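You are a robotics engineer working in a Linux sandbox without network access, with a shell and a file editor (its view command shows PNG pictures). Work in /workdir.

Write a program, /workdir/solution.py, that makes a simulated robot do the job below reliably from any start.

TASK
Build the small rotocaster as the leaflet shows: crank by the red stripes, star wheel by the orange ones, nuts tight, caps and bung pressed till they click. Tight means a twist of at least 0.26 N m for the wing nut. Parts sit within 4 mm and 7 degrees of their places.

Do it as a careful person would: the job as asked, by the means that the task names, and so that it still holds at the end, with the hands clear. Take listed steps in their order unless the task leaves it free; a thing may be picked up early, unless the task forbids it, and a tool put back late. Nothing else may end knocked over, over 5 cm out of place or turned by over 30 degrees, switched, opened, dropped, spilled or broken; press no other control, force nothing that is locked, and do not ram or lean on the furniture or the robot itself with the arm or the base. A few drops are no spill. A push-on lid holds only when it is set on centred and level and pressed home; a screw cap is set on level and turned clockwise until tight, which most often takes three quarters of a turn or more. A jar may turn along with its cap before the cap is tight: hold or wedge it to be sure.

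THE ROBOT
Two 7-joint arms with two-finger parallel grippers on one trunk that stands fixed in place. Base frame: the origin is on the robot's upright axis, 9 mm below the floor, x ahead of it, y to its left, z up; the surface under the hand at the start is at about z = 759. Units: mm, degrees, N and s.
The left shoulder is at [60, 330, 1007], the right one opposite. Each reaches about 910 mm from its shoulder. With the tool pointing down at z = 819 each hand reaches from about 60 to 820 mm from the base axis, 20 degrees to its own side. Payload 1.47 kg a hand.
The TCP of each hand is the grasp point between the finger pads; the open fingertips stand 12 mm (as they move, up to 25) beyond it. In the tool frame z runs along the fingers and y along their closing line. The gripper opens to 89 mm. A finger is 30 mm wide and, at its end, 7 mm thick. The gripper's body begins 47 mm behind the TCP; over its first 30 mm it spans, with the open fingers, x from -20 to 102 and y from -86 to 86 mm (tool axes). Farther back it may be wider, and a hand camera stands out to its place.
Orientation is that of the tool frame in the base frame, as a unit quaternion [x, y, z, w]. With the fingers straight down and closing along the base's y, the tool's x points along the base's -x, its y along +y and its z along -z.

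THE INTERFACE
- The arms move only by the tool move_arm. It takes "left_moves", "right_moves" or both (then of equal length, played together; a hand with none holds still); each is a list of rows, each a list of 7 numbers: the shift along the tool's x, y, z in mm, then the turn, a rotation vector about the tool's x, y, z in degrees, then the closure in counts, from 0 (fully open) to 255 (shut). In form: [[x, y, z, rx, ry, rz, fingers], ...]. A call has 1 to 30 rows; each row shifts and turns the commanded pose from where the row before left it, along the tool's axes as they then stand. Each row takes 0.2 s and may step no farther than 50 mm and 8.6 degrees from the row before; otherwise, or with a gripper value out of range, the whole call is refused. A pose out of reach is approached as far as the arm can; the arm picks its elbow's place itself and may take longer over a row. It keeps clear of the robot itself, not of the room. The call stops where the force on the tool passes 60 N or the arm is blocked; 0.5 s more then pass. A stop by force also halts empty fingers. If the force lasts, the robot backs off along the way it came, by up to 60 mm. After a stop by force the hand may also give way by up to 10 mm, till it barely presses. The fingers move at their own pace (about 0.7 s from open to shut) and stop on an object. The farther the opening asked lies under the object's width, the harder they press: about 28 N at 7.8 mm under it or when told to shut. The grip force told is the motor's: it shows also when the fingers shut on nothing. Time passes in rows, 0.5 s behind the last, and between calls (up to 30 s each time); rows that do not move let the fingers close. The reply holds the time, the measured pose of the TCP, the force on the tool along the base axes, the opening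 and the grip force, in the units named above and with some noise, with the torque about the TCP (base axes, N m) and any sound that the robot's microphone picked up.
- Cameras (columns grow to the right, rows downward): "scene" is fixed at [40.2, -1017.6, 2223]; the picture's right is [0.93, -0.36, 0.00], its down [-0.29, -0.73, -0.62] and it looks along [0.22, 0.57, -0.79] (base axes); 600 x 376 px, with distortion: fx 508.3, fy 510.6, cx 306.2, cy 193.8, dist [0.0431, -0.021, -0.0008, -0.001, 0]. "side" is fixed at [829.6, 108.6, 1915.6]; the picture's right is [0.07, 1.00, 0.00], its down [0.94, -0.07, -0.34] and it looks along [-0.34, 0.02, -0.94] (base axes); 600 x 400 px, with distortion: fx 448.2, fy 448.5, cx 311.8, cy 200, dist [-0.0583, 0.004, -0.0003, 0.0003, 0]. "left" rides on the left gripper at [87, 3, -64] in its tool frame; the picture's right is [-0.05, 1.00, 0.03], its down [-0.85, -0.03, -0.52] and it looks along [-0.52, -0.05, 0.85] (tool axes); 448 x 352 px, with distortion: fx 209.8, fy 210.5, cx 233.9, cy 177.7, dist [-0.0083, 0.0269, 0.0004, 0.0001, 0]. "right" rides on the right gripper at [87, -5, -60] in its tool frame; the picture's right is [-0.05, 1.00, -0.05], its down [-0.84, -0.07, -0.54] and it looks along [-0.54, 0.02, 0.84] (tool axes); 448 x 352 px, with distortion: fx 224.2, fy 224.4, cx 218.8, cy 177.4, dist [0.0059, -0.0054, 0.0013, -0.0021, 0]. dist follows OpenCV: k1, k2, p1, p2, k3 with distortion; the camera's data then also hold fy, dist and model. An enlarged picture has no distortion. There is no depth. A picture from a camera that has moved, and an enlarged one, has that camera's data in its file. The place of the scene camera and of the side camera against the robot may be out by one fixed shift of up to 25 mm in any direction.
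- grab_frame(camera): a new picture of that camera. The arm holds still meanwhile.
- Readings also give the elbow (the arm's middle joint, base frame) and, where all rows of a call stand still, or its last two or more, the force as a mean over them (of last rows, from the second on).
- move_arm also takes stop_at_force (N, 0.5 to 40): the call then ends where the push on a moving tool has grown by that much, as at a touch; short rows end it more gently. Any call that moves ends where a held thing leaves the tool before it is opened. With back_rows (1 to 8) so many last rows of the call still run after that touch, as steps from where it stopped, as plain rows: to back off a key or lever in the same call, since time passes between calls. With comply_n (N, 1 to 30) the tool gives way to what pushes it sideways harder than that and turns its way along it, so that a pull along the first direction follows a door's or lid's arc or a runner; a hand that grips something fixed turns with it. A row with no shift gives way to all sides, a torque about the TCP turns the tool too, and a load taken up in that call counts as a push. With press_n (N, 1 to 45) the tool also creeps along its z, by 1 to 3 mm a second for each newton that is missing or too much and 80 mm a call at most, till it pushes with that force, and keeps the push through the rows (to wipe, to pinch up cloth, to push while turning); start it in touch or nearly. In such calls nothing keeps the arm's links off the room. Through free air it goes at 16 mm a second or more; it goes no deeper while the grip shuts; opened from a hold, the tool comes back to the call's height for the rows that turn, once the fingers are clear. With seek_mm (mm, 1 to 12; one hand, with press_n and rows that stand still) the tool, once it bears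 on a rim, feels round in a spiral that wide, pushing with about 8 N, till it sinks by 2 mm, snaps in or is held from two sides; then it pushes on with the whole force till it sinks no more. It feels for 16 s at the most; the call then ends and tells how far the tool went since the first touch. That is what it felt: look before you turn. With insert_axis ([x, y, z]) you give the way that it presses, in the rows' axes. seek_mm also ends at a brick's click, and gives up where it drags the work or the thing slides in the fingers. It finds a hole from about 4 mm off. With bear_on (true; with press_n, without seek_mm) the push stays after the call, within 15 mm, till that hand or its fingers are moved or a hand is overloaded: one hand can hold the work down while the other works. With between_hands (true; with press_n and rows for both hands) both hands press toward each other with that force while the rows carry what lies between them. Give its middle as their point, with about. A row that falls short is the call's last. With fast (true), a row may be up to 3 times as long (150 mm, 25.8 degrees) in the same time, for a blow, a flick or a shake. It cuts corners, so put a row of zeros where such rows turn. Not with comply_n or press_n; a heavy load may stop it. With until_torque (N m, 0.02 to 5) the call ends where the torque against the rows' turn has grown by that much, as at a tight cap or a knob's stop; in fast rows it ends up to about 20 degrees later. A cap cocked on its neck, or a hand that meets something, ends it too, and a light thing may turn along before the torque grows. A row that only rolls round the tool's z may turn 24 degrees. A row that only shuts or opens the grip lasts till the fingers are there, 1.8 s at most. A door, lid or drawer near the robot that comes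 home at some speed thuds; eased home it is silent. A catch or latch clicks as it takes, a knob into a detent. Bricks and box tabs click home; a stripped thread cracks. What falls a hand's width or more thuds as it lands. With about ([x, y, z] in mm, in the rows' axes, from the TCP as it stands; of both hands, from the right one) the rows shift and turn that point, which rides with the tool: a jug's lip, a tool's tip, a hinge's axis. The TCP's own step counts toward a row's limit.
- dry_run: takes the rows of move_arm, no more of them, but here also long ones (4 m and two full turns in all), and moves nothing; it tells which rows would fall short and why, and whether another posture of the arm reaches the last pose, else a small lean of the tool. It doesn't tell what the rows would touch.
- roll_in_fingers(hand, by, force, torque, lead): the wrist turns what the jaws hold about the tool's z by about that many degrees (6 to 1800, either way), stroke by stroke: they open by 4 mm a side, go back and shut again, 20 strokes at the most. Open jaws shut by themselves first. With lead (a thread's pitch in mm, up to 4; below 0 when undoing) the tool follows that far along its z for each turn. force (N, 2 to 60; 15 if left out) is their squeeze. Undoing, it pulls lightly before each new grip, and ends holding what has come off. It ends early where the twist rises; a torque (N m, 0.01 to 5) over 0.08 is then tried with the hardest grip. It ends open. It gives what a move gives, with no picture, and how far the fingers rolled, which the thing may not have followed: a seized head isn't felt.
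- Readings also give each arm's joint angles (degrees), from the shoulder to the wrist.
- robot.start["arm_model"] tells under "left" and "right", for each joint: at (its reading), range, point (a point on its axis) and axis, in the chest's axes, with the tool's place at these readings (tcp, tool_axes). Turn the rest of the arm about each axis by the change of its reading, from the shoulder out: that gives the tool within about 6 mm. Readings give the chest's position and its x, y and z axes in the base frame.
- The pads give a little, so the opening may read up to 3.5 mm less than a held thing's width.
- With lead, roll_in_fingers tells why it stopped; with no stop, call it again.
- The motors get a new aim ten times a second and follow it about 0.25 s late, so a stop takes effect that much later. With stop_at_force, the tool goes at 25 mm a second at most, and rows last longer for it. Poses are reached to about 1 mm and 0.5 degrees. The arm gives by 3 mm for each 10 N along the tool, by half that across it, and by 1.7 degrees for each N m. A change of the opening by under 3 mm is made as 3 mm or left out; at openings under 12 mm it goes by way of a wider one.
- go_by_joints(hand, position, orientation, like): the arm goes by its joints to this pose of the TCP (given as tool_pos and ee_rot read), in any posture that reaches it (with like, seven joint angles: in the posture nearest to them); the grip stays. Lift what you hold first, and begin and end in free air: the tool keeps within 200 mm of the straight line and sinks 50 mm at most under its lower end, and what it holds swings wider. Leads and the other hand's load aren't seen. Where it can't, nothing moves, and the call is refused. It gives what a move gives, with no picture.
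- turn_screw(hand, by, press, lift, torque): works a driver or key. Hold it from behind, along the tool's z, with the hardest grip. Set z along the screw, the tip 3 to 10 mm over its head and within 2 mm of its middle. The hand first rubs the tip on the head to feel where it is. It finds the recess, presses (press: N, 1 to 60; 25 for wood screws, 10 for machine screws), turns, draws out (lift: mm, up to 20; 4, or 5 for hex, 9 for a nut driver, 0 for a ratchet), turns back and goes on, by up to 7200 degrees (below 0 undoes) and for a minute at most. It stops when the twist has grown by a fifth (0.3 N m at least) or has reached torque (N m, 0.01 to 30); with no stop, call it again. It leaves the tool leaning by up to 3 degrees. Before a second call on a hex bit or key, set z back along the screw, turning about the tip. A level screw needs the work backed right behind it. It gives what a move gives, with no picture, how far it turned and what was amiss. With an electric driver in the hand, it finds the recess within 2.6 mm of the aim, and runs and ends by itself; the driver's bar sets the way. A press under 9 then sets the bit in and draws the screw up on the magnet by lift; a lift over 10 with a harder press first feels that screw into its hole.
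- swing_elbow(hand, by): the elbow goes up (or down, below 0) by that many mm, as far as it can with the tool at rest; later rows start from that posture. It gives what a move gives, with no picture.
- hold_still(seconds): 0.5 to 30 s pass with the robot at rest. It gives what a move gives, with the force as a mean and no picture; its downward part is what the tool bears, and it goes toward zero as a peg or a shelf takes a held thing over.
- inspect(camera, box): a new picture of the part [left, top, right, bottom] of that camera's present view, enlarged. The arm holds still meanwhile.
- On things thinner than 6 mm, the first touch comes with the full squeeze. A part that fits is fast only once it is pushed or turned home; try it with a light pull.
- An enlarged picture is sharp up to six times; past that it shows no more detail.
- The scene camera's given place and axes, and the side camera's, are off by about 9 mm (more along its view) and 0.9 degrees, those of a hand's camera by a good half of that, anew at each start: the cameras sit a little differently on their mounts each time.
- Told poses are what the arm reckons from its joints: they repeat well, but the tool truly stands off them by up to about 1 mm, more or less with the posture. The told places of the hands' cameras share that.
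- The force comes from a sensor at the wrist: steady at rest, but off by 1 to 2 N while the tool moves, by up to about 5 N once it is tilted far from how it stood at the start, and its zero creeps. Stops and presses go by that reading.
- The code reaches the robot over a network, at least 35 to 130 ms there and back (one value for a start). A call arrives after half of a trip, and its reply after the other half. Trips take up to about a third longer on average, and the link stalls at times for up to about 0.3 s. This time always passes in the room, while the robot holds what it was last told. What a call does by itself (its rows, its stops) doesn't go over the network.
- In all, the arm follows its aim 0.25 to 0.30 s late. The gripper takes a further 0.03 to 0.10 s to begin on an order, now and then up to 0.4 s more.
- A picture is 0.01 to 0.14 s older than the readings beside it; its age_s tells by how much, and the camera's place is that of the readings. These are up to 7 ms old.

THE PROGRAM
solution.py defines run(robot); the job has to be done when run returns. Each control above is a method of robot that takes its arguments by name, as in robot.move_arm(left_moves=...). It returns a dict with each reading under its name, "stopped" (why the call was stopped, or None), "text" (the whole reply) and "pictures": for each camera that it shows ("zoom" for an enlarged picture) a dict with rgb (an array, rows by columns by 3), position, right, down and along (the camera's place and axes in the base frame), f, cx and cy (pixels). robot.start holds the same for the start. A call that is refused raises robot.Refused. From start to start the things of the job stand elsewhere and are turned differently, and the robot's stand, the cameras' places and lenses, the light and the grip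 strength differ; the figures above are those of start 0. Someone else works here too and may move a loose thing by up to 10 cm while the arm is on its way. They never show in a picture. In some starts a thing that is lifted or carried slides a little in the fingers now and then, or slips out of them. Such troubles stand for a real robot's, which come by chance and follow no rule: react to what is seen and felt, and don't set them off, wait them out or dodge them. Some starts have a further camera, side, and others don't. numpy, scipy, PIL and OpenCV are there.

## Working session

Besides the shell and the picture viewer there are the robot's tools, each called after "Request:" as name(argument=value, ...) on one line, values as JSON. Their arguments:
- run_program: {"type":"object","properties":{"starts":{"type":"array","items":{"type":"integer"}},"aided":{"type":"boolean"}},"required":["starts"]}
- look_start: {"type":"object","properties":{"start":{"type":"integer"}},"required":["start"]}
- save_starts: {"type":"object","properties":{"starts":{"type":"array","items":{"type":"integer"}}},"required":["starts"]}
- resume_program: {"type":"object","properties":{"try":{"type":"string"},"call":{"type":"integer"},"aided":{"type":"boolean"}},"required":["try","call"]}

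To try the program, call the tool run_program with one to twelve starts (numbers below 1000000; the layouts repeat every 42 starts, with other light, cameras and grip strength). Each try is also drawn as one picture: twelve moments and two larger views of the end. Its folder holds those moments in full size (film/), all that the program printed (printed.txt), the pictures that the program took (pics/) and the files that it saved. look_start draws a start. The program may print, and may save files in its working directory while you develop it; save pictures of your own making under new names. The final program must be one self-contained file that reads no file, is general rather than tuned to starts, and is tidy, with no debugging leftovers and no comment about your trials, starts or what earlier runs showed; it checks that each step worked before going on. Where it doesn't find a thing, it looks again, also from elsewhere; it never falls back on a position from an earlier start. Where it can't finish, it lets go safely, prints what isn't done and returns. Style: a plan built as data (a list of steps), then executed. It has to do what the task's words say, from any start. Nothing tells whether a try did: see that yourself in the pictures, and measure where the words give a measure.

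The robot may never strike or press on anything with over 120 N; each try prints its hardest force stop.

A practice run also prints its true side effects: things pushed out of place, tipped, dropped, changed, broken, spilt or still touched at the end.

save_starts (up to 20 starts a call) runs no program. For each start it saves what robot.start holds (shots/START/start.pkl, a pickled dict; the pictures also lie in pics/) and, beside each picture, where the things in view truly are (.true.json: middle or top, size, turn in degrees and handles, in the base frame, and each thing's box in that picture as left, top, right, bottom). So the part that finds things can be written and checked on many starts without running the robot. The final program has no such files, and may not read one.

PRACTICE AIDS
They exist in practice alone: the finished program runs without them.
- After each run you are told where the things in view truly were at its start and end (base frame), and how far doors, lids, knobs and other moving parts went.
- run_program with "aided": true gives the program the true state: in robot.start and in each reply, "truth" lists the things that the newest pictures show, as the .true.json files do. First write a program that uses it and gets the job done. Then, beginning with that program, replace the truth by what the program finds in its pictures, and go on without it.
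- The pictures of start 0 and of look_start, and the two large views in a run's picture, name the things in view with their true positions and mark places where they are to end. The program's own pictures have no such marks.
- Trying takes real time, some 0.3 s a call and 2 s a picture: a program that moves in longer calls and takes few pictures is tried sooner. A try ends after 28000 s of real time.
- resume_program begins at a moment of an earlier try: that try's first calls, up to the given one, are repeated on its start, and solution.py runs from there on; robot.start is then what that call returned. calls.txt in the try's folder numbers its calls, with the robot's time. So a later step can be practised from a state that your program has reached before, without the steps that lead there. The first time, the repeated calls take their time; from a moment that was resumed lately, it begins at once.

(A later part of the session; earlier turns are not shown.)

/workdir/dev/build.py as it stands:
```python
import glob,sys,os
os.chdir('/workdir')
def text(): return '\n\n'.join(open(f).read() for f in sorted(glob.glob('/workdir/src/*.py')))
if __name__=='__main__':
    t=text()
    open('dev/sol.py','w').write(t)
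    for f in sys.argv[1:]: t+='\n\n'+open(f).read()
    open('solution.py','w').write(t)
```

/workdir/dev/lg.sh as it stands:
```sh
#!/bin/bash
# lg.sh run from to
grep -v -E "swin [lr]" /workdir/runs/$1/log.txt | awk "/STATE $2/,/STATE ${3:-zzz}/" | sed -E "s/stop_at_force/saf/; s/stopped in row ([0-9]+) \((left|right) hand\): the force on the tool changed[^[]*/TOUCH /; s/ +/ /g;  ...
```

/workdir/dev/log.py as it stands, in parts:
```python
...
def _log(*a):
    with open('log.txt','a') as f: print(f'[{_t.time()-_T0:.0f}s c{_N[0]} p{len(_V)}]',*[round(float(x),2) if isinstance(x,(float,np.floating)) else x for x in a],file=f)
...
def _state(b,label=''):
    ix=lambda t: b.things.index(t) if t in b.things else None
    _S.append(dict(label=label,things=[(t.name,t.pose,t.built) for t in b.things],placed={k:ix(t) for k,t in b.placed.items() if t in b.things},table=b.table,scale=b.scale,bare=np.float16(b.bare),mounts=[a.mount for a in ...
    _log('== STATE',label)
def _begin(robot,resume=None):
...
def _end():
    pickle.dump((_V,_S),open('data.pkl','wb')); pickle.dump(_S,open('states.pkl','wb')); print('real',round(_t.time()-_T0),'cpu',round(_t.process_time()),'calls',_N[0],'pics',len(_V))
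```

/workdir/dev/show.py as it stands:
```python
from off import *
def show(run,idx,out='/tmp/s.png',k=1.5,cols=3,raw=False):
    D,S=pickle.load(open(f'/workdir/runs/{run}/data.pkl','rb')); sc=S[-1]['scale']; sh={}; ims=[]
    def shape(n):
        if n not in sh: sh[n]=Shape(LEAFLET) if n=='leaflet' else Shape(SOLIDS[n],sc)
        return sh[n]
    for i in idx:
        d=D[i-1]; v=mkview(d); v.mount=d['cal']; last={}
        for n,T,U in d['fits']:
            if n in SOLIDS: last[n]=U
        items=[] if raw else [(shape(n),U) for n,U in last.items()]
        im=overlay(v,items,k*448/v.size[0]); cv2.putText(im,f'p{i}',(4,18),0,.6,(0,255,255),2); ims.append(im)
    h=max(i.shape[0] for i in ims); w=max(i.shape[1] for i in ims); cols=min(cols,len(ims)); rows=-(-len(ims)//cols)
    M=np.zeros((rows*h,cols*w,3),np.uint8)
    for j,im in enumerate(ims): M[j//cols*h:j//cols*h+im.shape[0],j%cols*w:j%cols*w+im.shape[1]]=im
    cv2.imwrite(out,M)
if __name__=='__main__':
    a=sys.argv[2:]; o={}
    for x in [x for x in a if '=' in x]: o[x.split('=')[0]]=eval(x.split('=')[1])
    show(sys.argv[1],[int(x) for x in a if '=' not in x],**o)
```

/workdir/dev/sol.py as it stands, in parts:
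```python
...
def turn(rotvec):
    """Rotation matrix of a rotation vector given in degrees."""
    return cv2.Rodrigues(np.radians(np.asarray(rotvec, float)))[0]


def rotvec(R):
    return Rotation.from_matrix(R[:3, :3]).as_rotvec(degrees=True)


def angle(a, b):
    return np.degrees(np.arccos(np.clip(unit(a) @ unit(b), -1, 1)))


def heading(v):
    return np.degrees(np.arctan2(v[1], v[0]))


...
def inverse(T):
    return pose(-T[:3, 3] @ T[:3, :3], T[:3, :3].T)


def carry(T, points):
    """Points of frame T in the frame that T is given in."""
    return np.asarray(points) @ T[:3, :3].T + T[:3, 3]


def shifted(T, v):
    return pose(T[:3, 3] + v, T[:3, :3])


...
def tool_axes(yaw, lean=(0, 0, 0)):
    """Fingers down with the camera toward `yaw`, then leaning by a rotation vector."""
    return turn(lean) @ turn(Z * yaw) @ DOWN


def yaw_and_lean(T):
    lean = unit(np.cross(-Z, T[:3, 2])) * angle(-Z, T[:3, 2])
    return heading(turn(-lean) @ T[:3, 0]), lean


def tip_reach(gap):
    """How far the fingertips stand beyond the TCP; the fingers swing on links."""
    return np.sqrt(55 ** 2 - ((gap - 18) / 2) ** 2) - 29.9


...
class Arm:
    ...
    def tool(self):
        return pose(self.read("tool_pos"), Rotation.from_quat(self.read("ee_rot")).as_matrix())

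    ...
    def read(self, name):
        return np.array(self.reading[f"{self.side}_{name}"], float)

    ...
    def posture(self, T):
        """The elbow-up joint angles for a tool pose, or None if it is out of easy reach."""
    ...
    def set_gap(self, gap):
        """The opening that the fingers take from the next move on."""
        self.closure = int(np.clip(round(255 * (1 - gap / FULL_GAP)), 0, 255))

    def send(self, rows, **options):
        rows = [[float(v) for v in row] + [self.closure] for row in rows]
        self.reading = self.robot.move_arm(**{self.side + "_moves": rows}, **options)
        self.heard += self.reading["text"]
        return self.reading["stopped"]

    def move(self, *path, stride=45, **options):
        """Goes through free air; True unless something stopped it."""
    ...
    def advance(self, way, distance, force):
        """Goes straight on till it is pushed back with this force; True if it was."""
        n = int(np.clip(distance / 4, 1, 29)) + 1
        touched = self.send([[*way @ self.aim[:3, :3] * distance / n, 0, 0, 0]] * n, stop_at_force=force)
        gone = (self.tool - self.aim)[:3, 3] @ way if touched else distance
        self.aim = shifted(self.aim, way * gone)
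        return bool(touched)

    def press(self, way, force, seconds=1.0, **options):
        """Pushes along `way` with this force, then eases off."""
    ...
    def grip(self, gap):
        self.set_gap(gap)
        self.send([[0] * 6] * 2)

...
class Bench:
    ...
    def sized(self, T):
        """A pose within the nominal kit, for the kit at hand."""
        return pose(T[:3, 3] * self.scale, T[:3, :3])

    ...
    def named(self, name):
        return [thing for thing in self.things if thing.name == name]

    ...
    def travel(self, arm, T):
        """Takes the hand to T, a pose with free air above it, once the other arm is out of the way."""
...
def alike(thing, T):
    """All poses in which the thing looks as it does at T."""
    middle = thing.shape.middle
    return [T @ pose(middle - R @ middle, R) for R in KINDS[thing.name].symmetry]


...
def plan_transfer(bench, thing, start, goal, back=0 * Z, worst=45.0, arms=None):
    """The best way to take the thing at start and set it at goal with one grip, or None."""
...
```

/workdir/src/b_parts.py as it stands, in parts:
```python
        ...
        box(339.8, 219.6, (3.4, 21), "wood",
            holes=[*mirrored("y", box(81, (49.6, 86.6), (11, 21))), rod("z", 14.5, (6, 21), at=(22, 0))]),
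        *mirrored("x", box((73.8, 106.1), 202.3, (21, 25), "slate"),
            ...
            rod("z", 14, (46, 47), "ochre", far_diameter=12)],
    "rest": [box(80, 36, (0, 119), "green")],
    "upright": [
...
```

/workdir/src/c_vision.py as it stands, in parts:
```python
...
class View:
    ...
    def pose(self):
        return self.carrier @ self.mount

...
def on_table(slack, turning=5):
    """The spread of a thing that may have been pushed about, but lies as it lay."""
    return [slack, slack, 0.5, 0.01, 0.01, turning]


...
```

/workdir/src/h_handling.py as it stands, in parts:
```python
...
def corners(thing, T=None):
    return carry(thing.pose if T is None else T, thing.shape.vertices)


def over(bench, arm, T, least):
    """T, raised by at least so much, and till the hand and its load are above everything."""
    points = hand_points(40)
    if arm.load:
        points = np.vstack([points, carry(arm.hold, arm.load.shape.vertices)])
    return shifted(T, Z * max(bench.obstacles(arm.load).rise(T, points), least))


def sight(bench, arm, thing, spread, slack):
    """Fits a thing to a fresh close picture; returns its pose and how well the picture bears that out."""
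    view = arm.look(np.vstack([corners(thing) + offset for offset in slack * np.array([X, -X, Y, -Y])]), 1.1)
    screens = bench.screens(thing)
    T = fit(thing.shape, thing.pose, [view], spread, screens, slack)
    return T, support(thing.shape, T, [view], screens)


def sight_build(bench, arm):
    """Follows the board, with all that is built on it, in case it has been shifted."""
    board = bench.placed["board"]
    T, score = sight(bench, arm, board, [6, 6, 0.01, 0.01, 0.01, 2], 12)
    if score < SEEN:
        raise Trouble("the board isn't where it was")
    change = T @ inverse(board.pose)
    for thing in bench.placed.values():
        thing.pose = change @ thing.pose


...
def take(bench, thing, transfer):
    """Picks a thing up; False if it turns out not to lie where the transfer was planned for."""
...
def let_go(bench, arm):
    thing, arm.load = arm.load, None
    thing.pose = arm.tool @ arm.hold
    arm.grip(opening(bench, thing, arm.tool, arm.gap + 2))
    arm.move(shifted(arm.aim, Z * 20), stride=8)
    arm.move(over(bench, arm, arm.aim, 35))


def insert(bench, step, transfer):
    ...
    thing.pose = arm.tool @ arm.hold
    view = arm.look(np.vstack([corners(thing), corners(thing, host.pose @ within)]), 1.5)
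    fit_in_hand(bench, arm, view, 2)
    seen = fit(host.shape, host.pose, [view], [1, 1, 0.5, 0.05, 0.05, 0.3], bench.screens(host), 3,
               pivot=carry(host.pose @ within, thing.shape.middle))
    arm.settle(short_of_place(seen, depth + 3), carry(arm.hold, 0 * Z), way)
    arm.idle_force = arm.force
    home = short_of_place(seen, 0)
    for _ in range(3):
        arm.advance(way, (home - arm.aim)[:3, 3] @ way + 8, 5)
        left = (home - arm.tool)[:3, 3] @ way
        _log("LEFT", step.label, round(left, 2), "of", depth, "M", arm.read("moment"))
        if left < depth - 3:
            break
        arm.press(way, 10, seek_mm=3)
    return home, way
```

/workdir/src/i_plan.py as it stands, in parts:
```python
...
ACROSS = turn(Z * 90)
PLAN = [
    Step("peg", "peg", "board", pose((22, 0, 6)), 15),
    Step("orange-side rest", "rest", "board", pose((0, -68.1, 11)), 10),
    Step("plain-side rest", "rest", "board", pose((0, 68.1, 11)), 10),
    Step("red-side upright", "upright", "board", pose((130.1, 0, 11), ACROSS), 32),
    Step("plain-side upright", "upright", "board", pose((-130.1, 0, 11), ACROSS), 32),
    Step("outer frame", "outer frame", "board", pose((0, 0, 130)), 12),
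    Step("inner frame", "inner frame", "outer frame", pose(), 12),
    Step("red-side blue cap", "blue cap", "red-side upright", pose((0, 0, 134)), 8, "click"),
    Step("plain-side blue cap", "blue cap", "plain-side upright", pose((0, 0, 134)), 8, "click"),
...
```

View /tmp/s.png

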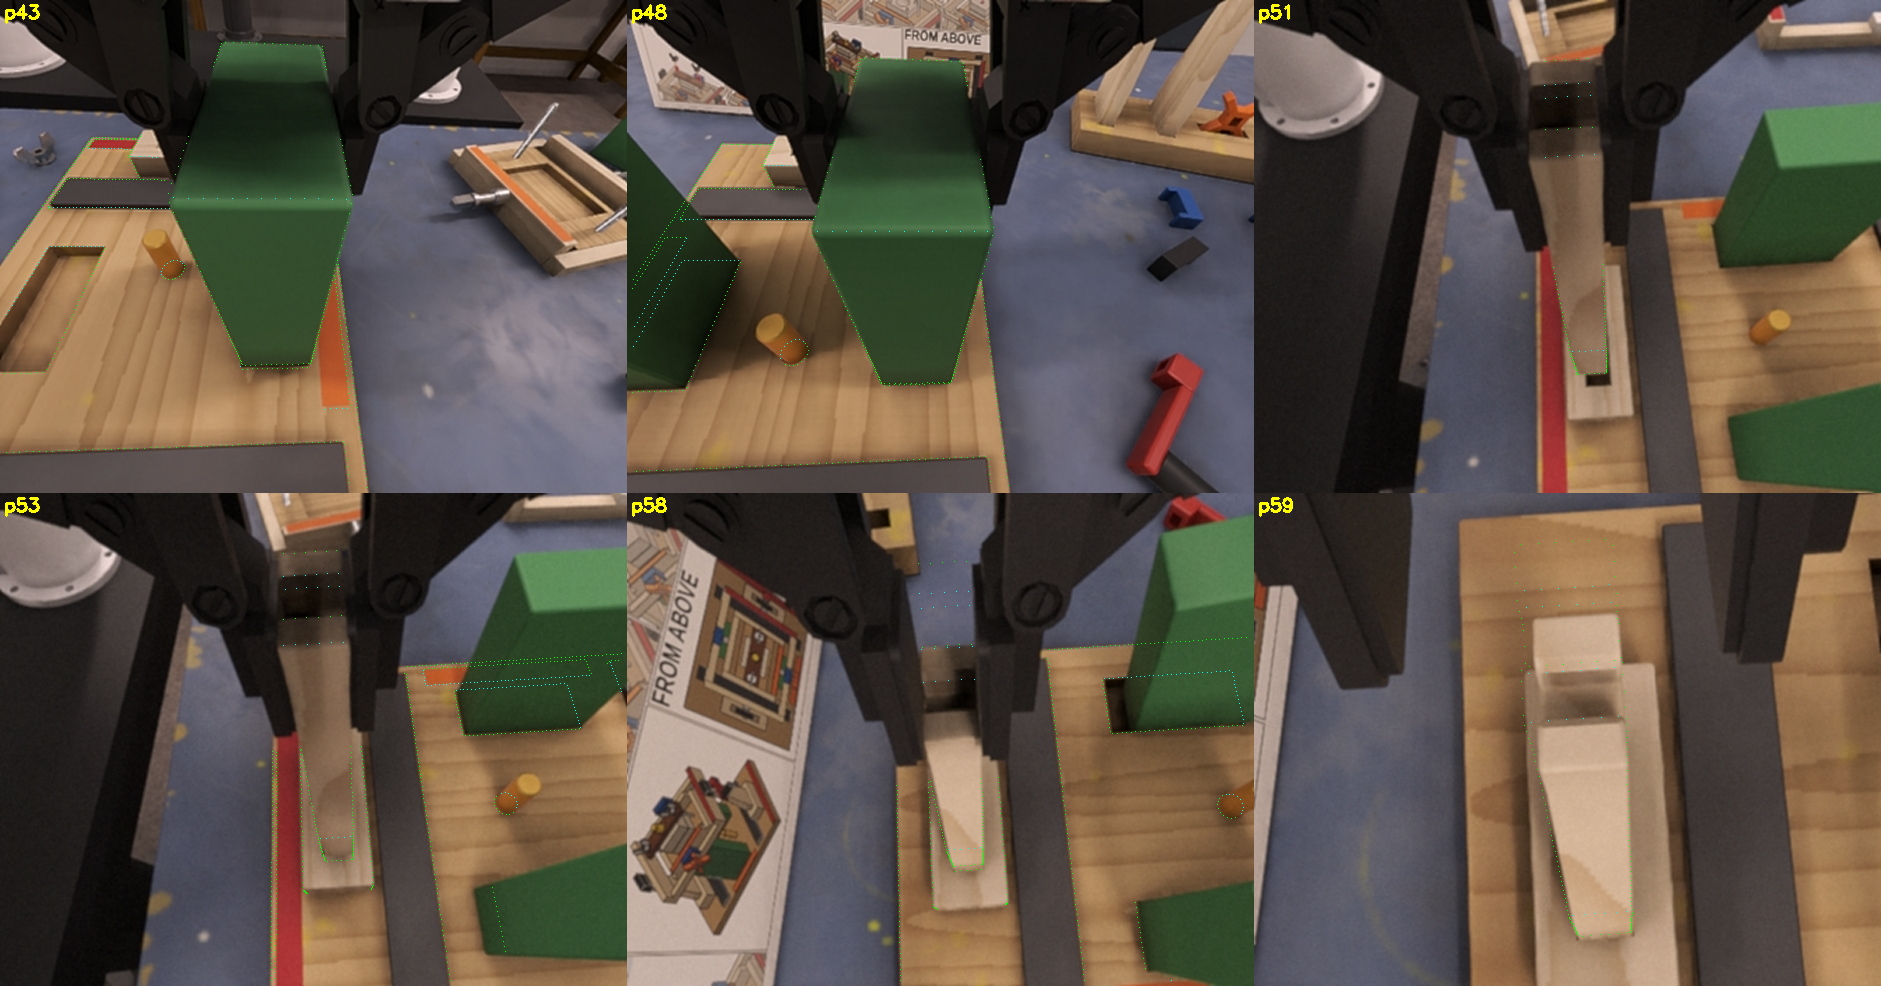

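```bash
cd /workdir && cat > dev/tx.py <<'EOF'
import sys,re
t=open(f'/workdir/runs/{sys.argv[1]}/texts.txt').read(); side=sys.argv[2]; a,b=int(sys.argv[3]),int(sys.argv[4])
keys=sys.argv[5].split(',') if len(sys.argv)>5 else ['tool_pos','contact_force','moment','finger_gap']
for blk in re.split(r'\n(?=\d+ [a-z_]+ \{)',t):
    n=int(blk.split()[0])
    if a<=n<=b and 'tool_pos' in blk:
        g=lambda k:(re.search(side+r'[a-z]*_'+k+r'[a-z ]*: (.*)',blk) or [0,'-'])[1].replace(',','')
        other=[l[:150] for l in blk.split('\n')[1:] if l.strip() and not re.match(r' ?(clock|left_|right_|chest|left joints|right joints)',l)]
        print(n,blk.split()[1][:4],re.search(r'clock: (.*)',blk)[1],*[g(k) for k in keys],*other)
EOF
python3 dev/tx.py 010_start1 r 181 186; python3 dev/tx.py 010_start1 r 210 217 tool_pos,ee_rot,contact_force,moment,finger_gap,grasp_force; python3 dev/tx.py 010_start1 l 152 159;  ls runs/010_start1/film runs/010_start1/pics | head -30; cd dev; python3 show.py 010_start1 50 55 56 k=1.4
```

```text
181 move 356.1 [746.1 -286.1 953.5] [-0.3 0.2 0.2] [-0.02 -0.04 -0.02] 36.7
182 move 357.2 [746.9 -285.6 953.7] [-0.5 0.4 0.2] [-0.05 -0.07 -0.02] 36.7
183 move 360.4 [746.7 -285.4 903.7] [-0.6 0.4 0.5] [-0.05 -0.08 -0.02] 36.7
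184 move 361.9 [746.8 -285.4 904.0] [-0.5 0.3 0.7] [0.0 -0.08 -0.01] 16.0
185 move 363.4 [747.4 -286.0 933.9] [-0.3 0.2 -0.4] [-0.02 -0.04 -0.01] 16.0
186 move 368.2 [352.1 41.1 975.3] [-0.3 0.2 -0.6] [-0.01 -0.04 0.0] 16.0
210 move 427.1 [760.3 -221.3 955.1] [0.986 -0.11 0.128 0.014] [-0.5 0.4 0.3] [-0.05 -0.06 -0.02] 35.6 0.1
211 move 428.1 [760.7 -222.7 955.3] [0.985 -0.113 0.131 0.016] [-0.3 0.4 0.6] [-0.04 -0.02 -0.03] 35.6 0.1
212 move 429.2 [760.6 -222.8 955.8] [0.985 -0.113 0.132 0.016] [-0.4 0.7 0.5] [-0.09 -0.03 -0.04] 35.6 0.1
213 move 430.3 [760.6 -222.7 955.6] [0.985 -0.114 0.128 0.015] [-0.4 0.6 0.5] [-0.08 -0.05 -0.03] 35.6 0.0
214 move 433.8 [759.8 -222.1 903.8] [0.985 -0.114 0.128 0.015] [-0.6 0.7 0.1] [-0.09 -0.09 -0.03] 35.6 0.0
215 move 435.2 [759.7 -222.0 903.9] [0.985 -0.113 0.128 0.015] [-0.4 0.5 0.4] [-0.08 -0.07 -0.02] 16.5 28.0
216 move 436.7 [759.8 -222.2 934.7] [0.985 -0.114 0.128 0.014] [-0.3 0.4 1.4] [-0.03 -0.03 -0.03] 16.0 28.3
217 move 440.8 [632.6 54.9 976.7] [0.678 0.723 0.09 -0.095] [-0.5 0.2 -0.5] [-0.04 -0.07 -0.03] 16.0 28.3
152 move 292.2 [283.7 528.5 915.7] [-0.1 -0.4 0.0] [0.05 -0.02 0.01] 59.1
153 move 293.3 [282.6 528.9 916.0] [0.0 -0.2 0.1] [0.03 -0.02 0.01] 59.1
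154 move 294.4 [283.0 529.1 916.9] [0.0 -0.1 0.2] [0.0 -0.01 0.0] 59.1
155 move 297.6 [283.0 529.2 867.1] [0.0 -0.4 0.4] [0.05 -0.01 0.01] 59.1
156 move 299.1 [283.0 529.2 867.2] [-0.3 -0.6 0.6] [0.07 -0.03 0.02] 38.9
157 move 300.6 [282.9 528.8 897.2] [0.1 -0.2 -1.7] [0.03 0.0 0.0] 38.9
158 move 307.4 [482.5 13.0 950.2] [-0.1 0.1 -1.5] [-0.02 -0.02 0.01] 38.9
159 move 308.6 [498.2 -25.1 926.1] [-0.1 -0.3 -1.5] [0.04 -0.02 0.01] 38.9
runs/010_start1/film:
00_0s.png
01_29s.png
02_50s.png
03_87s.png
04_105s.png
05_157s.png
06_187s.png
07_233s.png
08_279s.png
09_348s.png
10_415s.png
11_509s.png

runs/010_start1/pics:
000_left.json
000_left.png
000_right.json
000_right.png
000_scene.json
000_scene.png
000_side.json
000_side.png
009_left.json
009_left.png
011_left.json
011_left.png
015_left.json
015_left.png
019_left.json
```

View /tmp/s.png

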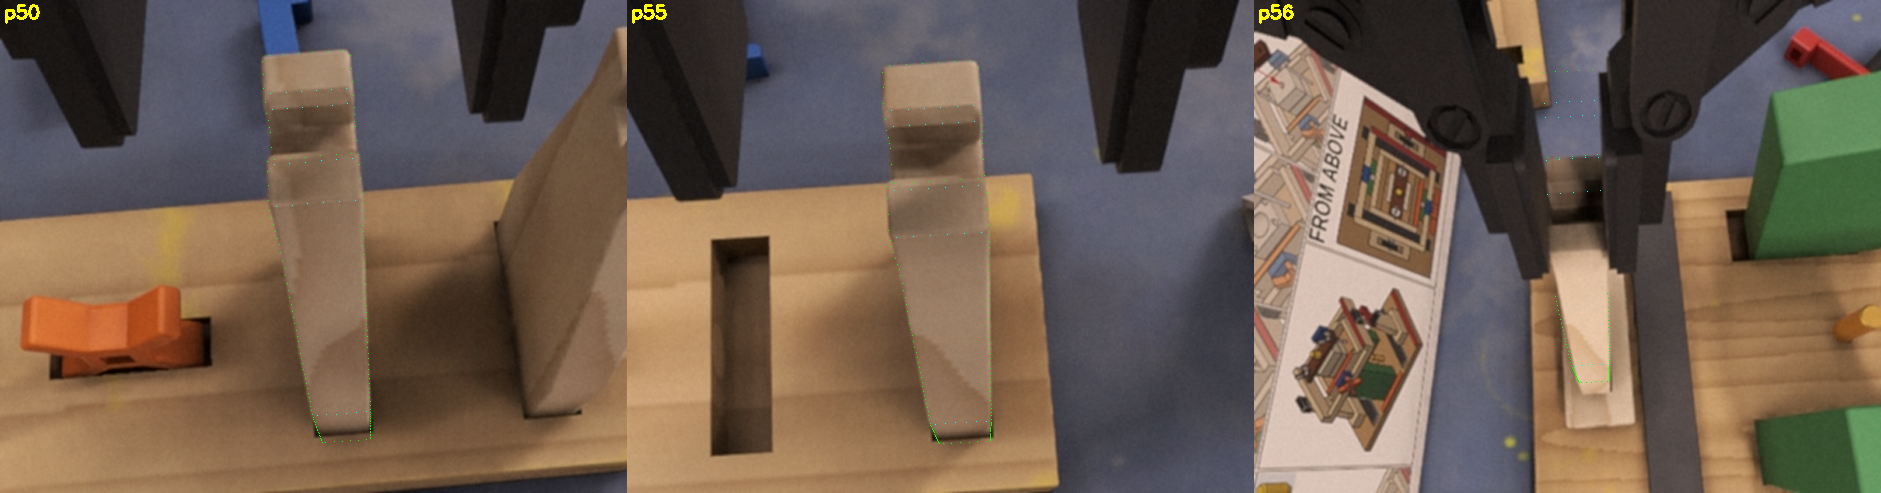

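```bash
cd /workdir && python3 - <<'EOF'
p='/workdir/src/i_plan.py'; s=open(p).read()
s=s.replace("(22, 0, 6)), 15","(22, 0, 7)), 14").replace("68.1, 11)), 10","68.1, 9)), 12").replace("0, 11), ACROSS), 32","0, 9), ACROSS), 34").replace("(0, 0, 130)","(0, 0, 127.8)")
open(p,'w').write(s)
p='/workdir/src/b_parts.py'; s=open(p).read()
s=s.replace("(49.6, 86.6), (11, 21)","(49.6, 86.6), (9, 21)").replace('14.5, (6, 21)','14.5, (7, 21)').replace("(0, 119)","(0, 118.8)")
open(p,'w').write(s)
p='/workdir/src/c_vision.py'; s=open(p).read()
s=s.replace("return [slack, slack, 0.5, 0.01, 0.01, turning]","return [slack, slack, 0.001, 0.001, 0.001, turning]")
open(p,'w').write(s)
p='/workdir/src/h_handling.py'; s=open(p).read()
s=s[:s.index("    for _ in range(3):\n        arm.advance")]+"    return home, way\n"
s=s.replace("[6, 6, 0.01, 0.01, 0.01, 2]","on_table(6, 2)")
open(p,'w').write(s)
EOF
cat > dev/t2.py <<'EOF'
RESUME=('010_start4',238); UPTO=13
def run(robot):
    b=_begin(robot,RESUME)
    for t in b.things:
        if not t.built and t.name not in('board','rack','leaflet','bung'): t.pose=shifted(t.pose,Z*(b.table-corners(t)[:,2].min()))
    for s in PLAN:
        if s.label in b.placed: t=b.placed[s.label]; t.pose=min(alike(t,b.placed[s.host].pose@b.sized(s.at)),key=lambda T:np.abs(T-t.pose).sum())
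    try:
        for step in PLAN[:UPTO]:
            if step.label in b.placed: continue
            _state(b,step.label)
            host=b.placed[step.host]; goal=host.pose@b.sized(step.at); way=host.pose[:3,:3]@step.way; back=-way*(step.depth+10)*(abs(way[2])<.5)
            P=[(plan_transfer(b,t,t.pose,goal,back),t) for t in b.named(step.part) if not t.built]; p,t=min(P,key=lambda x:x[0].cost if x[0] else 99)
            if not p: _log('NO PLAN'); continue
            _log('plan',p.arm.side,p.cost,[angle((T@inverse(p.hold))[:3,2],-Z).round() for T in(p.start,p.goal)],p.width)
            take(b,t,p); home,way=insert(b,step,p); arm=p.arm
            left=lambda T:(home-T)[:3,3]@way
            arm.advance(way,left(arm.aim)+4,4); _log('LEFT',left(arm.tool),'of',step.depth*b.scale)
            for f in (6,10,16)[:3 if step.finish=='click' else 2]:
                r=arm.press(way,f); _log('pressed',f,'left',left(r))
            let_go(b,arm); T,sc=sight(b,arm,t,[1,1,2,1,1,1],3); t.pose=T; t.built=True; b.placed[step.label]=t
            rel=inverse(host.pose)@T; _log('IN HOST',rel[:3,3]/b.scale,rotvec(rel))
            if step.finish=='click':
                arm.set_gap(0); top=carry(t.pose,Z*t.shape.vertices[:,2].max()); yaw=yaw_and_lean(arm.aim)[0]
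                T=pose(top+Z*tip_reach(0),tool_axes(yaw))
                if arm.posture(T) is None: _log('cannot press'); continue
                b.travel(arm,over(b,arm,T,20)); arm.move(shifted(T,Z*5)); arm.idle_force=arm.force; arm.advance(-Z,12,4); z0=arm.tool[2,3]; _log('top at',z0-T[2,3])
                for f in (15,25,35,45):
                    r=arm.press(-Z,f); _log('pressed',f,'sank',z0-r[2,3])
                arm.move(shifted(arm.aim,Z*15)); arm.set_gap(70); arm.move(shifted(arm.aim,Z*40)); T,sc=sight(b,arm,t,[1,1,2,1,1,1],3); t.pose=T
                rel=inverse(host.pose)@T; _log('IN HOST',rel[:3,3]/b.scale,rotvec(rel))
    except Exception: _log(_tb.format_exc()); print(_tb.format_exc()[-400:])
    finally: _state(b,'end'); _end()
EOF
python3 dev/build.py dev/log.py dev/t2.py && python3 -c "import solution"
```

```text
(no output)
```

Request:
resume_program(try="010_start4", call=238)

```text
start 4: the program ran to its end; ended at 662 s after 138 calls; force stops 0; side effects: none; picture: runs/011_start4/film.png
truly, at the start (base frame, mm): caster base board middle [530.0, 176.0, 776.0], turned -177.0 degrees; upright middle [733.0, -143.0, 832.0], turned -169.0 degrees; frame rest middle [372.0, 546.0, 813.0], turned -62.0 degrees; upright middle [744.0, -200.0, 832.0], turned -169.0 degrees; frame rest middle [392.0, 630.0, 813.0], turned -41.0 degrees; striker peg middle [831.0, -396.0, 778.0], turned 99.0 degrees; outer frame middle [794.0, 514.0, 769.0], turned -67.0 degrees; inner frame middle [401.0, 373.0, 789.0], turned -88.0 degrees; star wheel middle [646.0, -322.0, 776.0], turned 107.0 degrees; crank middle [442.0, -497.0, 764.0], turned 144.0 degrees; lower mould half middle [751.0, -38.0, 768.0], turned -21.0 degrees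; upper mould half middle [402.0, -307.0, 766.0], turned 131.0 degrees; clamp batten middle [462.0, -114.0, 760.0], turned 53.0 degrees; blue bearing cap middle [358.0, -115.0, 762.0], turned -105.0 degrees; blue bearing cap middle [467.0, -212.0, 762.0], turned -138.0 degrees; black bearing cap middle [651.0, -62.0, 762.0], turned 137.0 degrees
truly, at the end (base frame, mm): caster base board middle [525.0, 172.0, 776.0], turned -176.0 degrees; upright middle [652.0, 180.0, 833.0], turned -86.0 degrees; frame rest middle [530.0, 105.0, 822.0], turned 3.0 degrees; upright middle [399.0, 164.0, 833.0], turned -86.0 degrees; frame rest middle [521.0, 238.0, 822.0], turned -176.0 degrees; striker peg middle [504.0, 171.0, 785.0], turned 78.0 degrees; outer frame middle [516.0, 172.0, 893.0], turned -176.0 degrees; inner frame middle [526.0, 181.0, 913.0], turned -176.0 degrees; star wheel middle [521.0, 268.0, 897.0], turned -176.0 degrees; crank middle [359.0, 188.0, 895.0], turned -176.0 degrees; lower mould half middle [751.0, -38.0, 768.0], turned -21.0 degrees; upper mould half middle [402.0, -307.0, 766.0], turned 131.0 degrees; clamp batten middle [462.0, -114.0, 760.0], turned 53.0 degrees; blue bearing cap middle [358.0, -115.0, 762.0], turned -105.0 degrees; blue bearing cap middle [399.0, 164.0, 904.0], turned 93.0 degrees; black bearing cap middle [651.0, -62.0, 762.0], turned 137.0 degrees
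real 502 cpu 8 calls 376 pics 22
```

```bash
cd /workdir && dev/lg.sh 011_start4 red-side | grep -v "saf: 7} -> \["; head -3 runs/011_start4/calls.txt; tail -1 runs/011_start4/calls.txt; grep STATE runs/011_start4/log.txt; grep -i -E "sound|click|thud|heard|micro" runs/011_start*/texts.txt | cut -c1-250 | head
```

```text
[c238 p0] == STATE red-side blue cap
[c238 p0] plan right 20.82 [np.float64(38.0), np.float64(52.0)] 37.49
[c243 p1] fit blue cap [0.3 0.28 -0.23] [-0.38 -0. -0.5] sup 0.92
[c253 p2] fit blue cap [1. 0.47 -0.71] [0.08 1. -0.03] sup 0.96
[c254 p3] fit board [-0.13 -0.65 -0.17] [0.01 0. -0.01] sup 0.86
[c256 p4] fit blue cap [0.08 0.05 -0.09] [0.03 -0.02 -0.05] sup 0.95
[c256 p4] fit upright [0.05 0.56 -0.15] [-0.04 0.01 0.05] sup 0.88
[c258 p4] move r {saf: 4} -> TOUCH [373.8 163.2 912.6] F [-0.5 0. 1.] M [0.01 -0.03 0.] g 38.0
[c258 p4] LEFT 3.54 of 7.77
[c259 p4] move r {press_n: 6} -> [374.2 163.1 912.3] F [0.1 -0.4 6.3] M [0. -0.16 0.01] g 38.0
[c260 p4] pressed 6 left 3.24
[c261 p4] move r {press_n: 10} -> [374. 163.5 912.1] F [-0.3 -1.4 10.1] M [-0.07 -0.28 -0.04] g 38.0
[c262 p4] pressed 10 left 3.04
[c263 p4] move r {press_n: 16} -> [373.7 163.4 911.7] F [-1. -2.4 17.] M [-0.07 -0.39 -0.04] g 38.0
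[c264 p4] pressed 16 left 2.64
[c268 p5] fit blue cap [-0.12 0.19 0.23] [-0.14 -0.12 0.14] sup 0.96
[c268 p5] IN HOST [-0.2 -0.41 136.92] [0.38 0.57 -0.37]
[c271 p5] move r {saf: 4} -> TOUCH [397.4 164.1 939.5] F [-0.2 -0.4 0.7] M [0.03 -0.01 0.01] g 0.0
[c271 p5] top at -0.75
[c272 p5] move r {press_n: 15} -> [398.7 165.5 939.1] F [-1.7 -3.3 15.3] M [-0.13 0.09 0.01] g 0.0
[c273 p5] pressed 15 sank 0.4
[c274 p5] move r {press_n: 25} -> {heard: snap} [399.5 165.7 938.2] F [-3.9 -6.7 25.2] M [-0.17 0.2 0.03] g 0.0
[c275 p5] pressed 25 sank 1.3
[c276 p5] move r {press_n: 35} -> [399.5 165.3 938.] F [-5.7 -7.6 34.8] M [-0.16 0.29 0.02] g 0.0
[c277 p5] pressed 35 sank 1.5
[c278 p5] move r {press_n: 45} -> [399.4 165.3 937.9] F [-6.1 -9.1 44.8] M [-0.21 0.34 0.01] g 0.0
[c279 p5] pressed 45 sank 1.6
[c282 p6] fit blue cap [0.63 0.25 1.86] [-0.12 -0.88 0.28] sup 0.95
[c282 p6] IN HOST [0.09 0.08 135.] [-0.5 0.45 -0.65]
[c282 p6] == STATE plain-side blue cap
[c282 p6] NO PLAN
[c282 p6] == STATE orange-side black cap
[c282 p6] NO PLAN
[c282 p6] == STATE plain-side black cap
[c282 p6] plan right 23.73 [np.float64(53.0), np.float64(38.0)] 37.49
[c285 p7] fit black cap [-0.11 0.59 -0.15] [-0.3 0. 0.23] sup 0.92
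[c292 p8] fit black cap [0.23 0.27 1.05] [-0. -3.77 0.02] sup 0.88
[c293 p9] fit board [-0.17 -0.16 0.13] [0.08 -0. 0.1] sup 0.89
[c295 p10] fit black cap [-0.24 0.1 0.18] [0.01 -0.05 0.08] sup 0.83
[c295 p10] fit outer frame [-0.26 -0.33 -0.46] [-0.1 0.02 -0.16] sup 0.8
[c300 p10] move r {saf: 4} -> TOUCH [531.2 74.3 920.4] F [-0.3 -0.4 0.8] M [0.07 -0.03 -0.01] g 38.0
[c300 p10] LEFT 2.29 of 7.77
[c301 p10] move r {press_n: 6} -> [531.6 74.2 919.8] F [-0.8 -1.5 5.6] M [0.15 0. 0.01] g 38.0
[c302 p10] pressed 6 left 1.69
[c303 p10] move r {press_n: 10} -> [531.8 74.2 918.9] F [-1.6 -1.7 10.4] M [0.3 0.06 0.03] g 38.0
[c304 p10] pressed 10 left 0.79
[c305 p10] move r {press_n: 16} -> [531.8 74.2 918.6] F [-2.4 -1.5 15.2] M [0.4 0.06 0.02] g 38.0
[c306 p10] pressed 16 left 0.49
[c310 p11] fit black cap [0.84 -0.12 -1.29] [0.14 1.4 0.49] sup 0.93
[c310 p11] IN HOST [-1.36 79.57 17.28] [0.47 0.11 179.94]
[c313 p11] move r {saf: 4} -> TOUCH [530.1 95.2 939.2] F [-0.2 -0.1 0.8] M [0.02 -0.02 0.] g 0.0
[c313 p11] top at -0.23
[c314 p11] move r {press_n: 15} -> [530.6 95.7 938.8] F [-3.7 -1.8 14.4] M [-0.03 0.06 -0.01] g 0.0
[c315 p11] pressed 15 sank 0.4
[c316 p11] move r {press_n: 25} -> {heard: snap} [530.9 95.8 937.8] F [-5.8 -3.7 24.2] M [-0.08 0.09 0.] g 0.0
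[c317 p11] pressed 25 sank 1.4
[c318 p11] move r {press_n: 35} -> [531.3 95.9 937.6] F [-8. -4.8 35.6] M [-0.12 0.22 -0.01] g 0.0
[c319 p11] pressed 35 sank 1.6
[c320 p11] move r {press_n: 45} -> [531.5 95.8 937.6] F [-8.8 -5.6 45.2] M [-0.19 0.19 -0.02] g 0.0
[c321 p11] pressed 45 sank 1.6
[c324 p12] fit black cap [-1.07 0.63 1.68] [0.35 1.59 -0.14] sup 0.92
[c324 p12] IN HOST [-0.76 78.75 15.56] [-1.03 2.38 -179.89]
[c324 p12] == STATE crank
[c324 p12] plan right 0.73 [np.float64(0.0), np.float64(0.0)] 17.29
[c326 p13] fit crank [0.07 0.43 0.] [-0. -0. 0.59] sup 0.72
[c333 p14] fit crank [-1.02 1.22 -0.35] [-0.08 -3.68 0.2] sup 0.75
[c334 p15] fit board [-0.26 0.46 -0.] [-0. -0. -0.01] sup 0.95
[c336 p16] fit crank [-0.16 0.17 0.24] [-0.01 -0.27 0.06] sup 0.76
[c336 p16] fit outer frame [0.55 0.73 -0.32] [-0. 0. 0.02] sup 0.76
[c341 p16] move r {saf: 4} -> TOUCH [343.7 211.5 914.8] F [-0.1 -0.8 -1.8] M [0.15 0.26 -0.1] g 16.8
[c341 p16] LEFT 5.19 of 17.48
[c342 p16] move r {press_n: 6} -> [345.5 213.2 915.4] F [-5.7 -1.4 -1.] M [0.08 0.26 -0.29] g 16.8
[c343 p16] pressed 6 left 3.29
[c344 p16] move r {press_n: 10} -> [347.9 213.4 914.7] F [-8.2 -1.5 -0.5] M [-0.02 0.45 -0.42] g 17.2
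[c345 p16] pressed 10 left 0.88
[c349 p17] fit crank [1.04 -0.28 2.31] [-1.66 0.28 0.98] sup 0.88
[c349 p17] IN HOST [142.56 0.09 14.75] [1.52 -0.67 -1.32]
[c349 p17] == STATE star wheel
[c349 p17] plan right 6.8 [np.float64(23.0), np.float64(23.0)] 41.18
[c352 p18] fit star wheel [-0.1 -0.01 -0.04] [-0.31 -0. 0.73] sup 0.87
[c360 p19] fit star wheel [-0.86 0.28 0.47] [0.14 -0.34 0.02] sup 0.84
[c361 p20] fit board [0.76 1.23 0.32] [-0.02 -0. 0.04] sup 0.89
[c363 p21] fit star wheel [0.1 0. -0.05] [0.14 -0.25 0.04] sup 0.85
[c363 p21] fit inner frame [0.37 1.97 -0.23] [-0.03 -0. 0.07] sup 0.61
[c368 p21] move r {saf: 4} -> [521. 263.6 918.5] F [-0.1 0.7 -0.4] M [0.07 0.01 0.] g 41.6
[c368 p21] LEFT -3.26 of 17.48
[c369 p21] move r {press_n: 6} -> [520.2 261.8 919.8] F [0. 6.4 -0.1] M [0.14 -0.05 0.] g 41.6
[c370 p21] pressed 6 left -5.01
[c371 p21] move r {press_n: 10} -> [519.7 260.6 920.] F [0.2 8.6 -0.3] M [0.15 -0.05 0.04] g 41.6
[c372 p21] pressed 10 left -6.18
[c376 p22] fit star wheel [-1.2 0.97 0.63] [0.12 -0.4 0.01] sup 0.4
[c376 p22] IN HOST [-1.54 -91.61 18.24] [-0.1 -0.24 0.07]
[c376 p22] == STATE end
1 1.1 s move_arm
2 4.9 s go_by_joints
3 6.2 s move_arm
376 661.6 s inspect
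[301s c238 p0] == STATE red-side blue cap
[368s c282 p6] == STATE plain-side blue cap
[369s c282 p6] == STATE orange-side black cap
[370s c282 p6] == STATE plain-side black cap
[432s c324 p12] == STATE crank
[466s c349 p17] == STATE star wheel
[502s c376 p22] == STATE end
heard: snap
heard: snap
```

```bash
cd /workdir/dev && python3 show.py 011_start4 4 6 12 16 17 18 19 21 22 k=1.4
```

```text
(no output)
```

View /tmp/s.png

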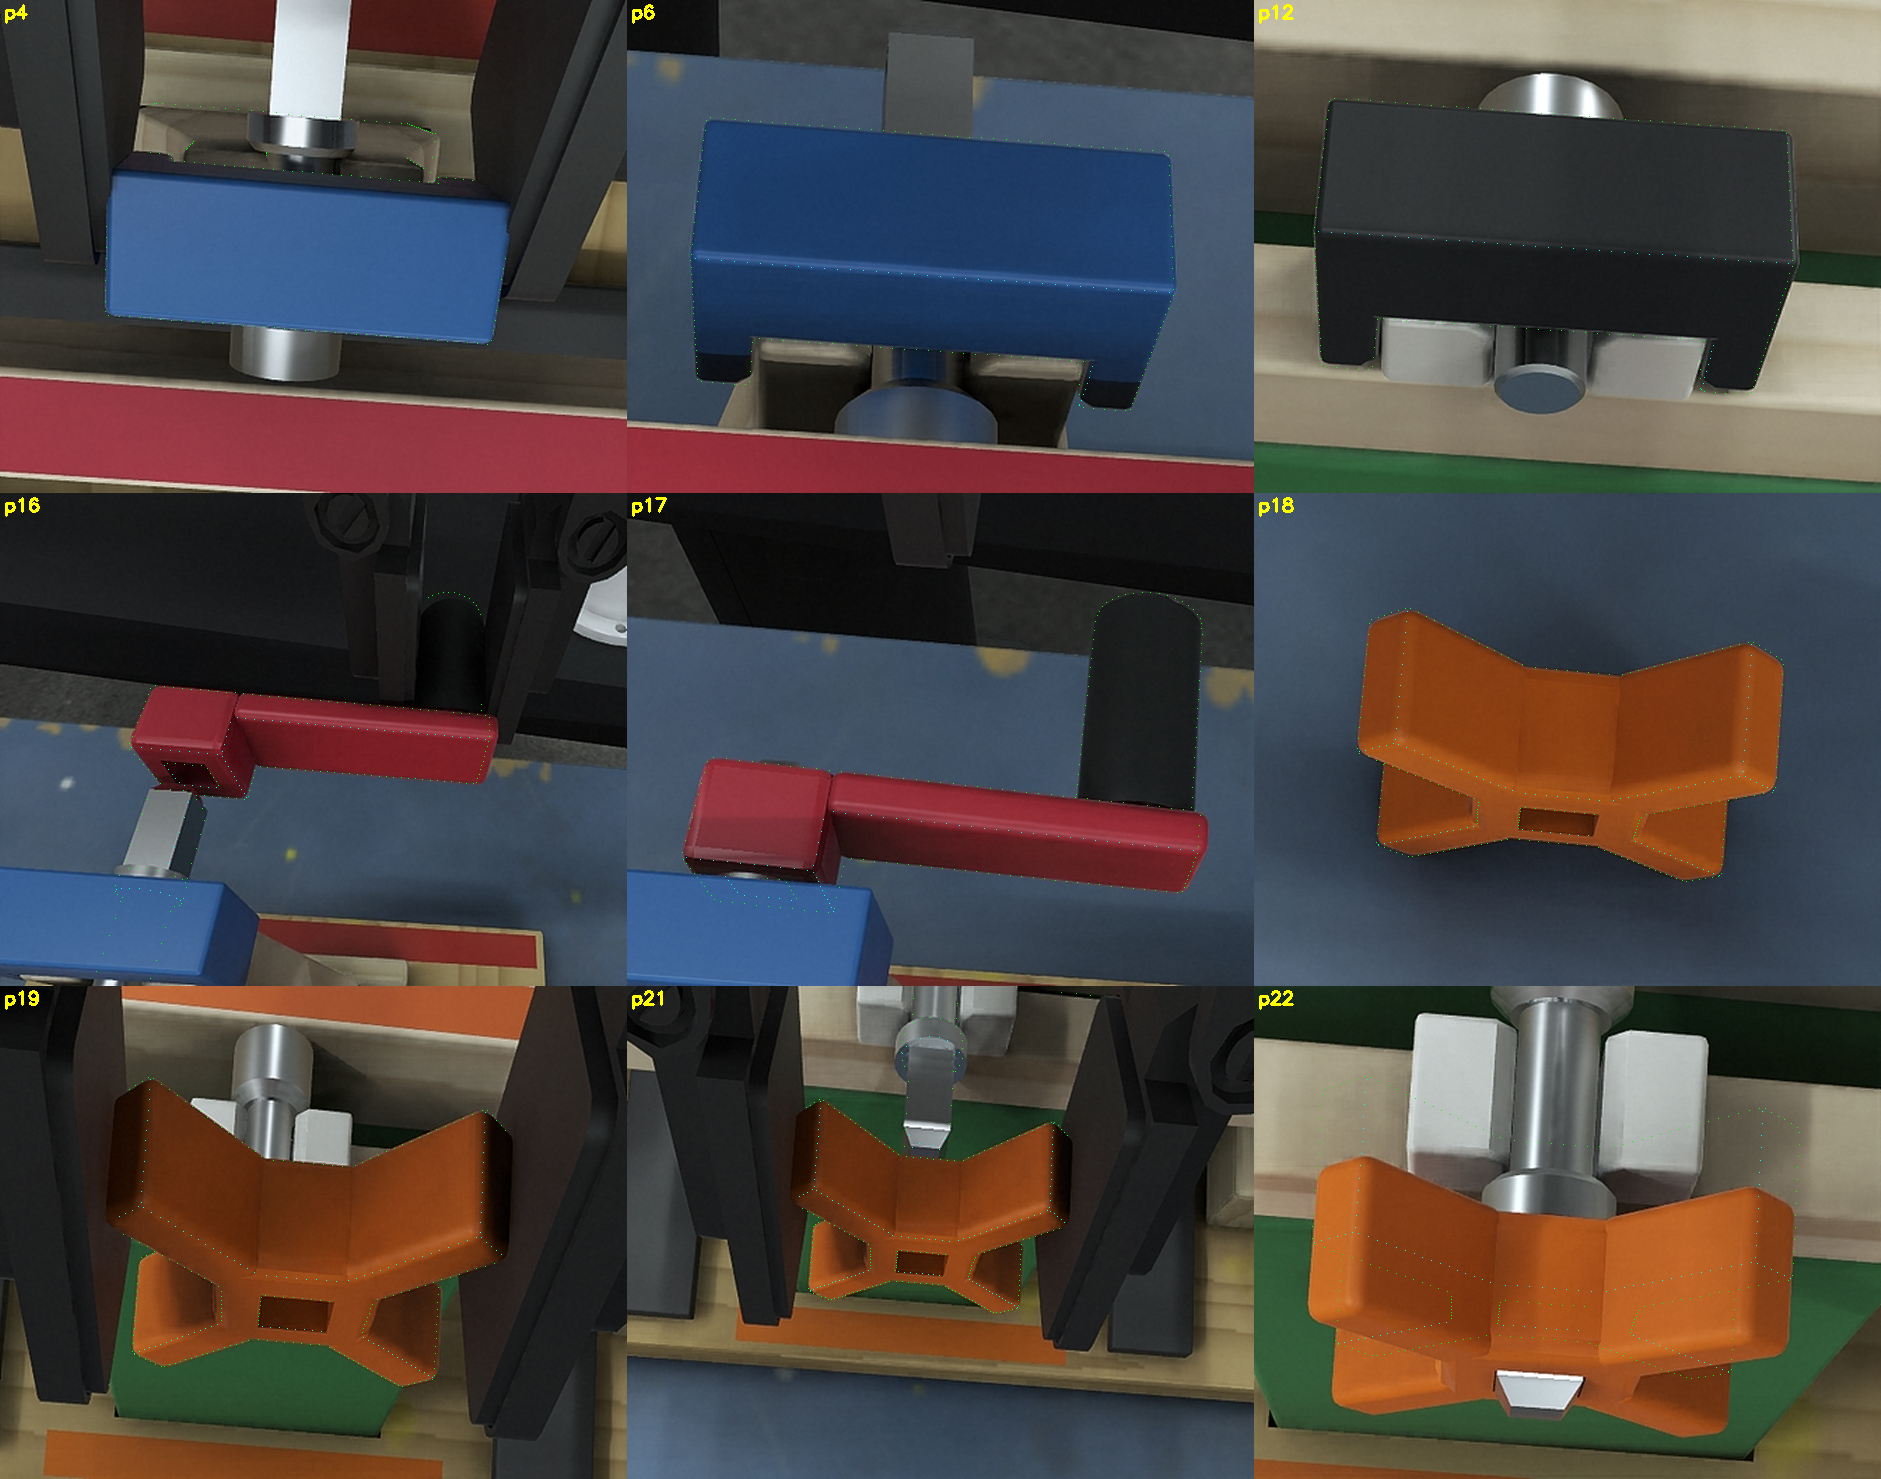

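```bash
cd /workdir && sed -i 's/pose((0, 0, 134)), 8/pose((0, 0, 134.5)), 7.5/' src/i_plan.py && cat > dev/t3.py <<'EOF'
RESUME=('011_start4',376)
def run(robot):
    b=_begin(robot,RESUME)
    t=b.placed['star wheel']; t.pose=b.placed['inner frame'].pose@b.sized(pose((0,-100,18)))
    try:
        for step in PLAN[13:]:
            if step.label in b.placed or 'second' in step.label: continue
            _state(b,step.label)
            host=b.placed[step.host]; goal=host.pose@b.sized(step.at); way=host.pose[:3,:3]@step.way; back=-way*(step.depth+10)*(abs(way[2])<.5)
            P=[(plan_transfer(b,t,t.pose,goal,back),t) for t in b.named(step.part) if not t.built]; p,t=min(P,key=lambda x:x[0].cost if x[0] else 99)
            if not p: _log('NO PLAN'); continue
            _log('plan',p.arm.side,p.cost,[round(angle((T@inverse(p.hold))[:3,2],-Z)) for T in(p.start,p.goal)],p.width)
            take(b,t,p); home,way=insert(b,step,p); arm=p.arm
            left=lambda T:(home-T)[:3,3]@way
            arm.advance(way,left(arm.aim)+4,4); _log('LEFT',left(arm.tool),'of',step.depth*b.scale)
            for f in (4,8,12)[:1 if step.finish=='screw' else 3]:
                r=arm.press(way,f); _log('pressed',f,'left',left(r))
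            if left(r)>3.5 and step.finish!='screw': r=arm.press(way,10,seek_mm=2); _log('seek left',left(r))
            if step.finish=='screw':
                _state(b,'nut on'); axis=carry(arm.tool@arm.hold,0*Z); done=False
                for stroke in range(12):
                    for k in range(2):
                        about=carry(inverse(arm.tool),axis)
                        room=arm.reading[arm.side+" joints allow a turn about the tool's z of"]
                        if room[0]<95: break
                        st=arm.send([[0,0,0,0,0,15]]*6,press_n=4,until_torque=0.3,about=about.tolist()); _log('  left',left(arm.tool),room)
                        if st: done=True; break
                    arm.aim=arm.tool; arm.doubt=9
                    if done: arm.send([[0]*6]*3); _log('M',arm.read('moment')); break
                    arm.grip(50); arm.move(arm.tool); T=arm.tool; T[:2,3]=axis[:2]; arm.send([[0,0,0,0,0,-22.5]]*8); arm.aim=arm.aim@pose(R=turn(Z*-180)); arm.move(T@pose(R=turn(Z*-180))); arm.grip(0); _log('regrip',arm.gap,arm.force)
                arm.hold=inverse(arm.tool)@pose(goal[:3,3],turn(Z*heading(arm.tool[:3,0])))
            let_go(b,arm); T,sc=sight(b,arm,t,[1,1,2,1,1,1],3); t.pose=T; t.built=True; b.placed[step.label]=t
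            rel=inverse(host.pose)@T; _log('IN HOST',rel[:3,3]/b.scale,rotvec(rel))
            if step.finish=='click':
                arm.set_gap(0); top=carry(t.pose,Z*t.shape.vertices[:,2].max()); yaw=yaw_and_lean(arm.aim)[0]
                T=pose(top+Z*tip_reach(0),tool_axes(yaw))
                if arm.posture(shifted(T,Z*30)) is None: arm=b.arms[0]; arm.set_gap(0); T=pose(T[:3,3],tool_axes(0))
                b.travel(arm,over(b,arm,T,20)); arm.move(shifted(T,Z*5)); arm.idle_force=arm.force; arm.advance(-Z,12,4); z0=arm.tool[2,3]; _log('top at',z0-T[2,3])
                for f in (15,25,35,45):
                    r=arm.press(-Z,f); _log('pressed',f,'sank',z0-r[2,3])
                arm.move(shifted(arm.aim,Z*15)); arm.set_gap(70); arm.move(shifted(arm.aim,Z*40)); T,sc=sight(b,arm,t,[1,1,2,1,1,1],3); t.pose=T
                rel=inverse(host.pose)@T; _log('IN HOST',rel[:3,3]/b.scale,rotvec(rel))
    except Exception: _log(_tb.format_exc()); print(_tb.format_exc()[-400:])
    finally: _state(b,'end'); _end()
EOF
python3 dev/build.py dev/log.py dev/t3.py && python3 -c "import solution"
```

```text
(no output)
```

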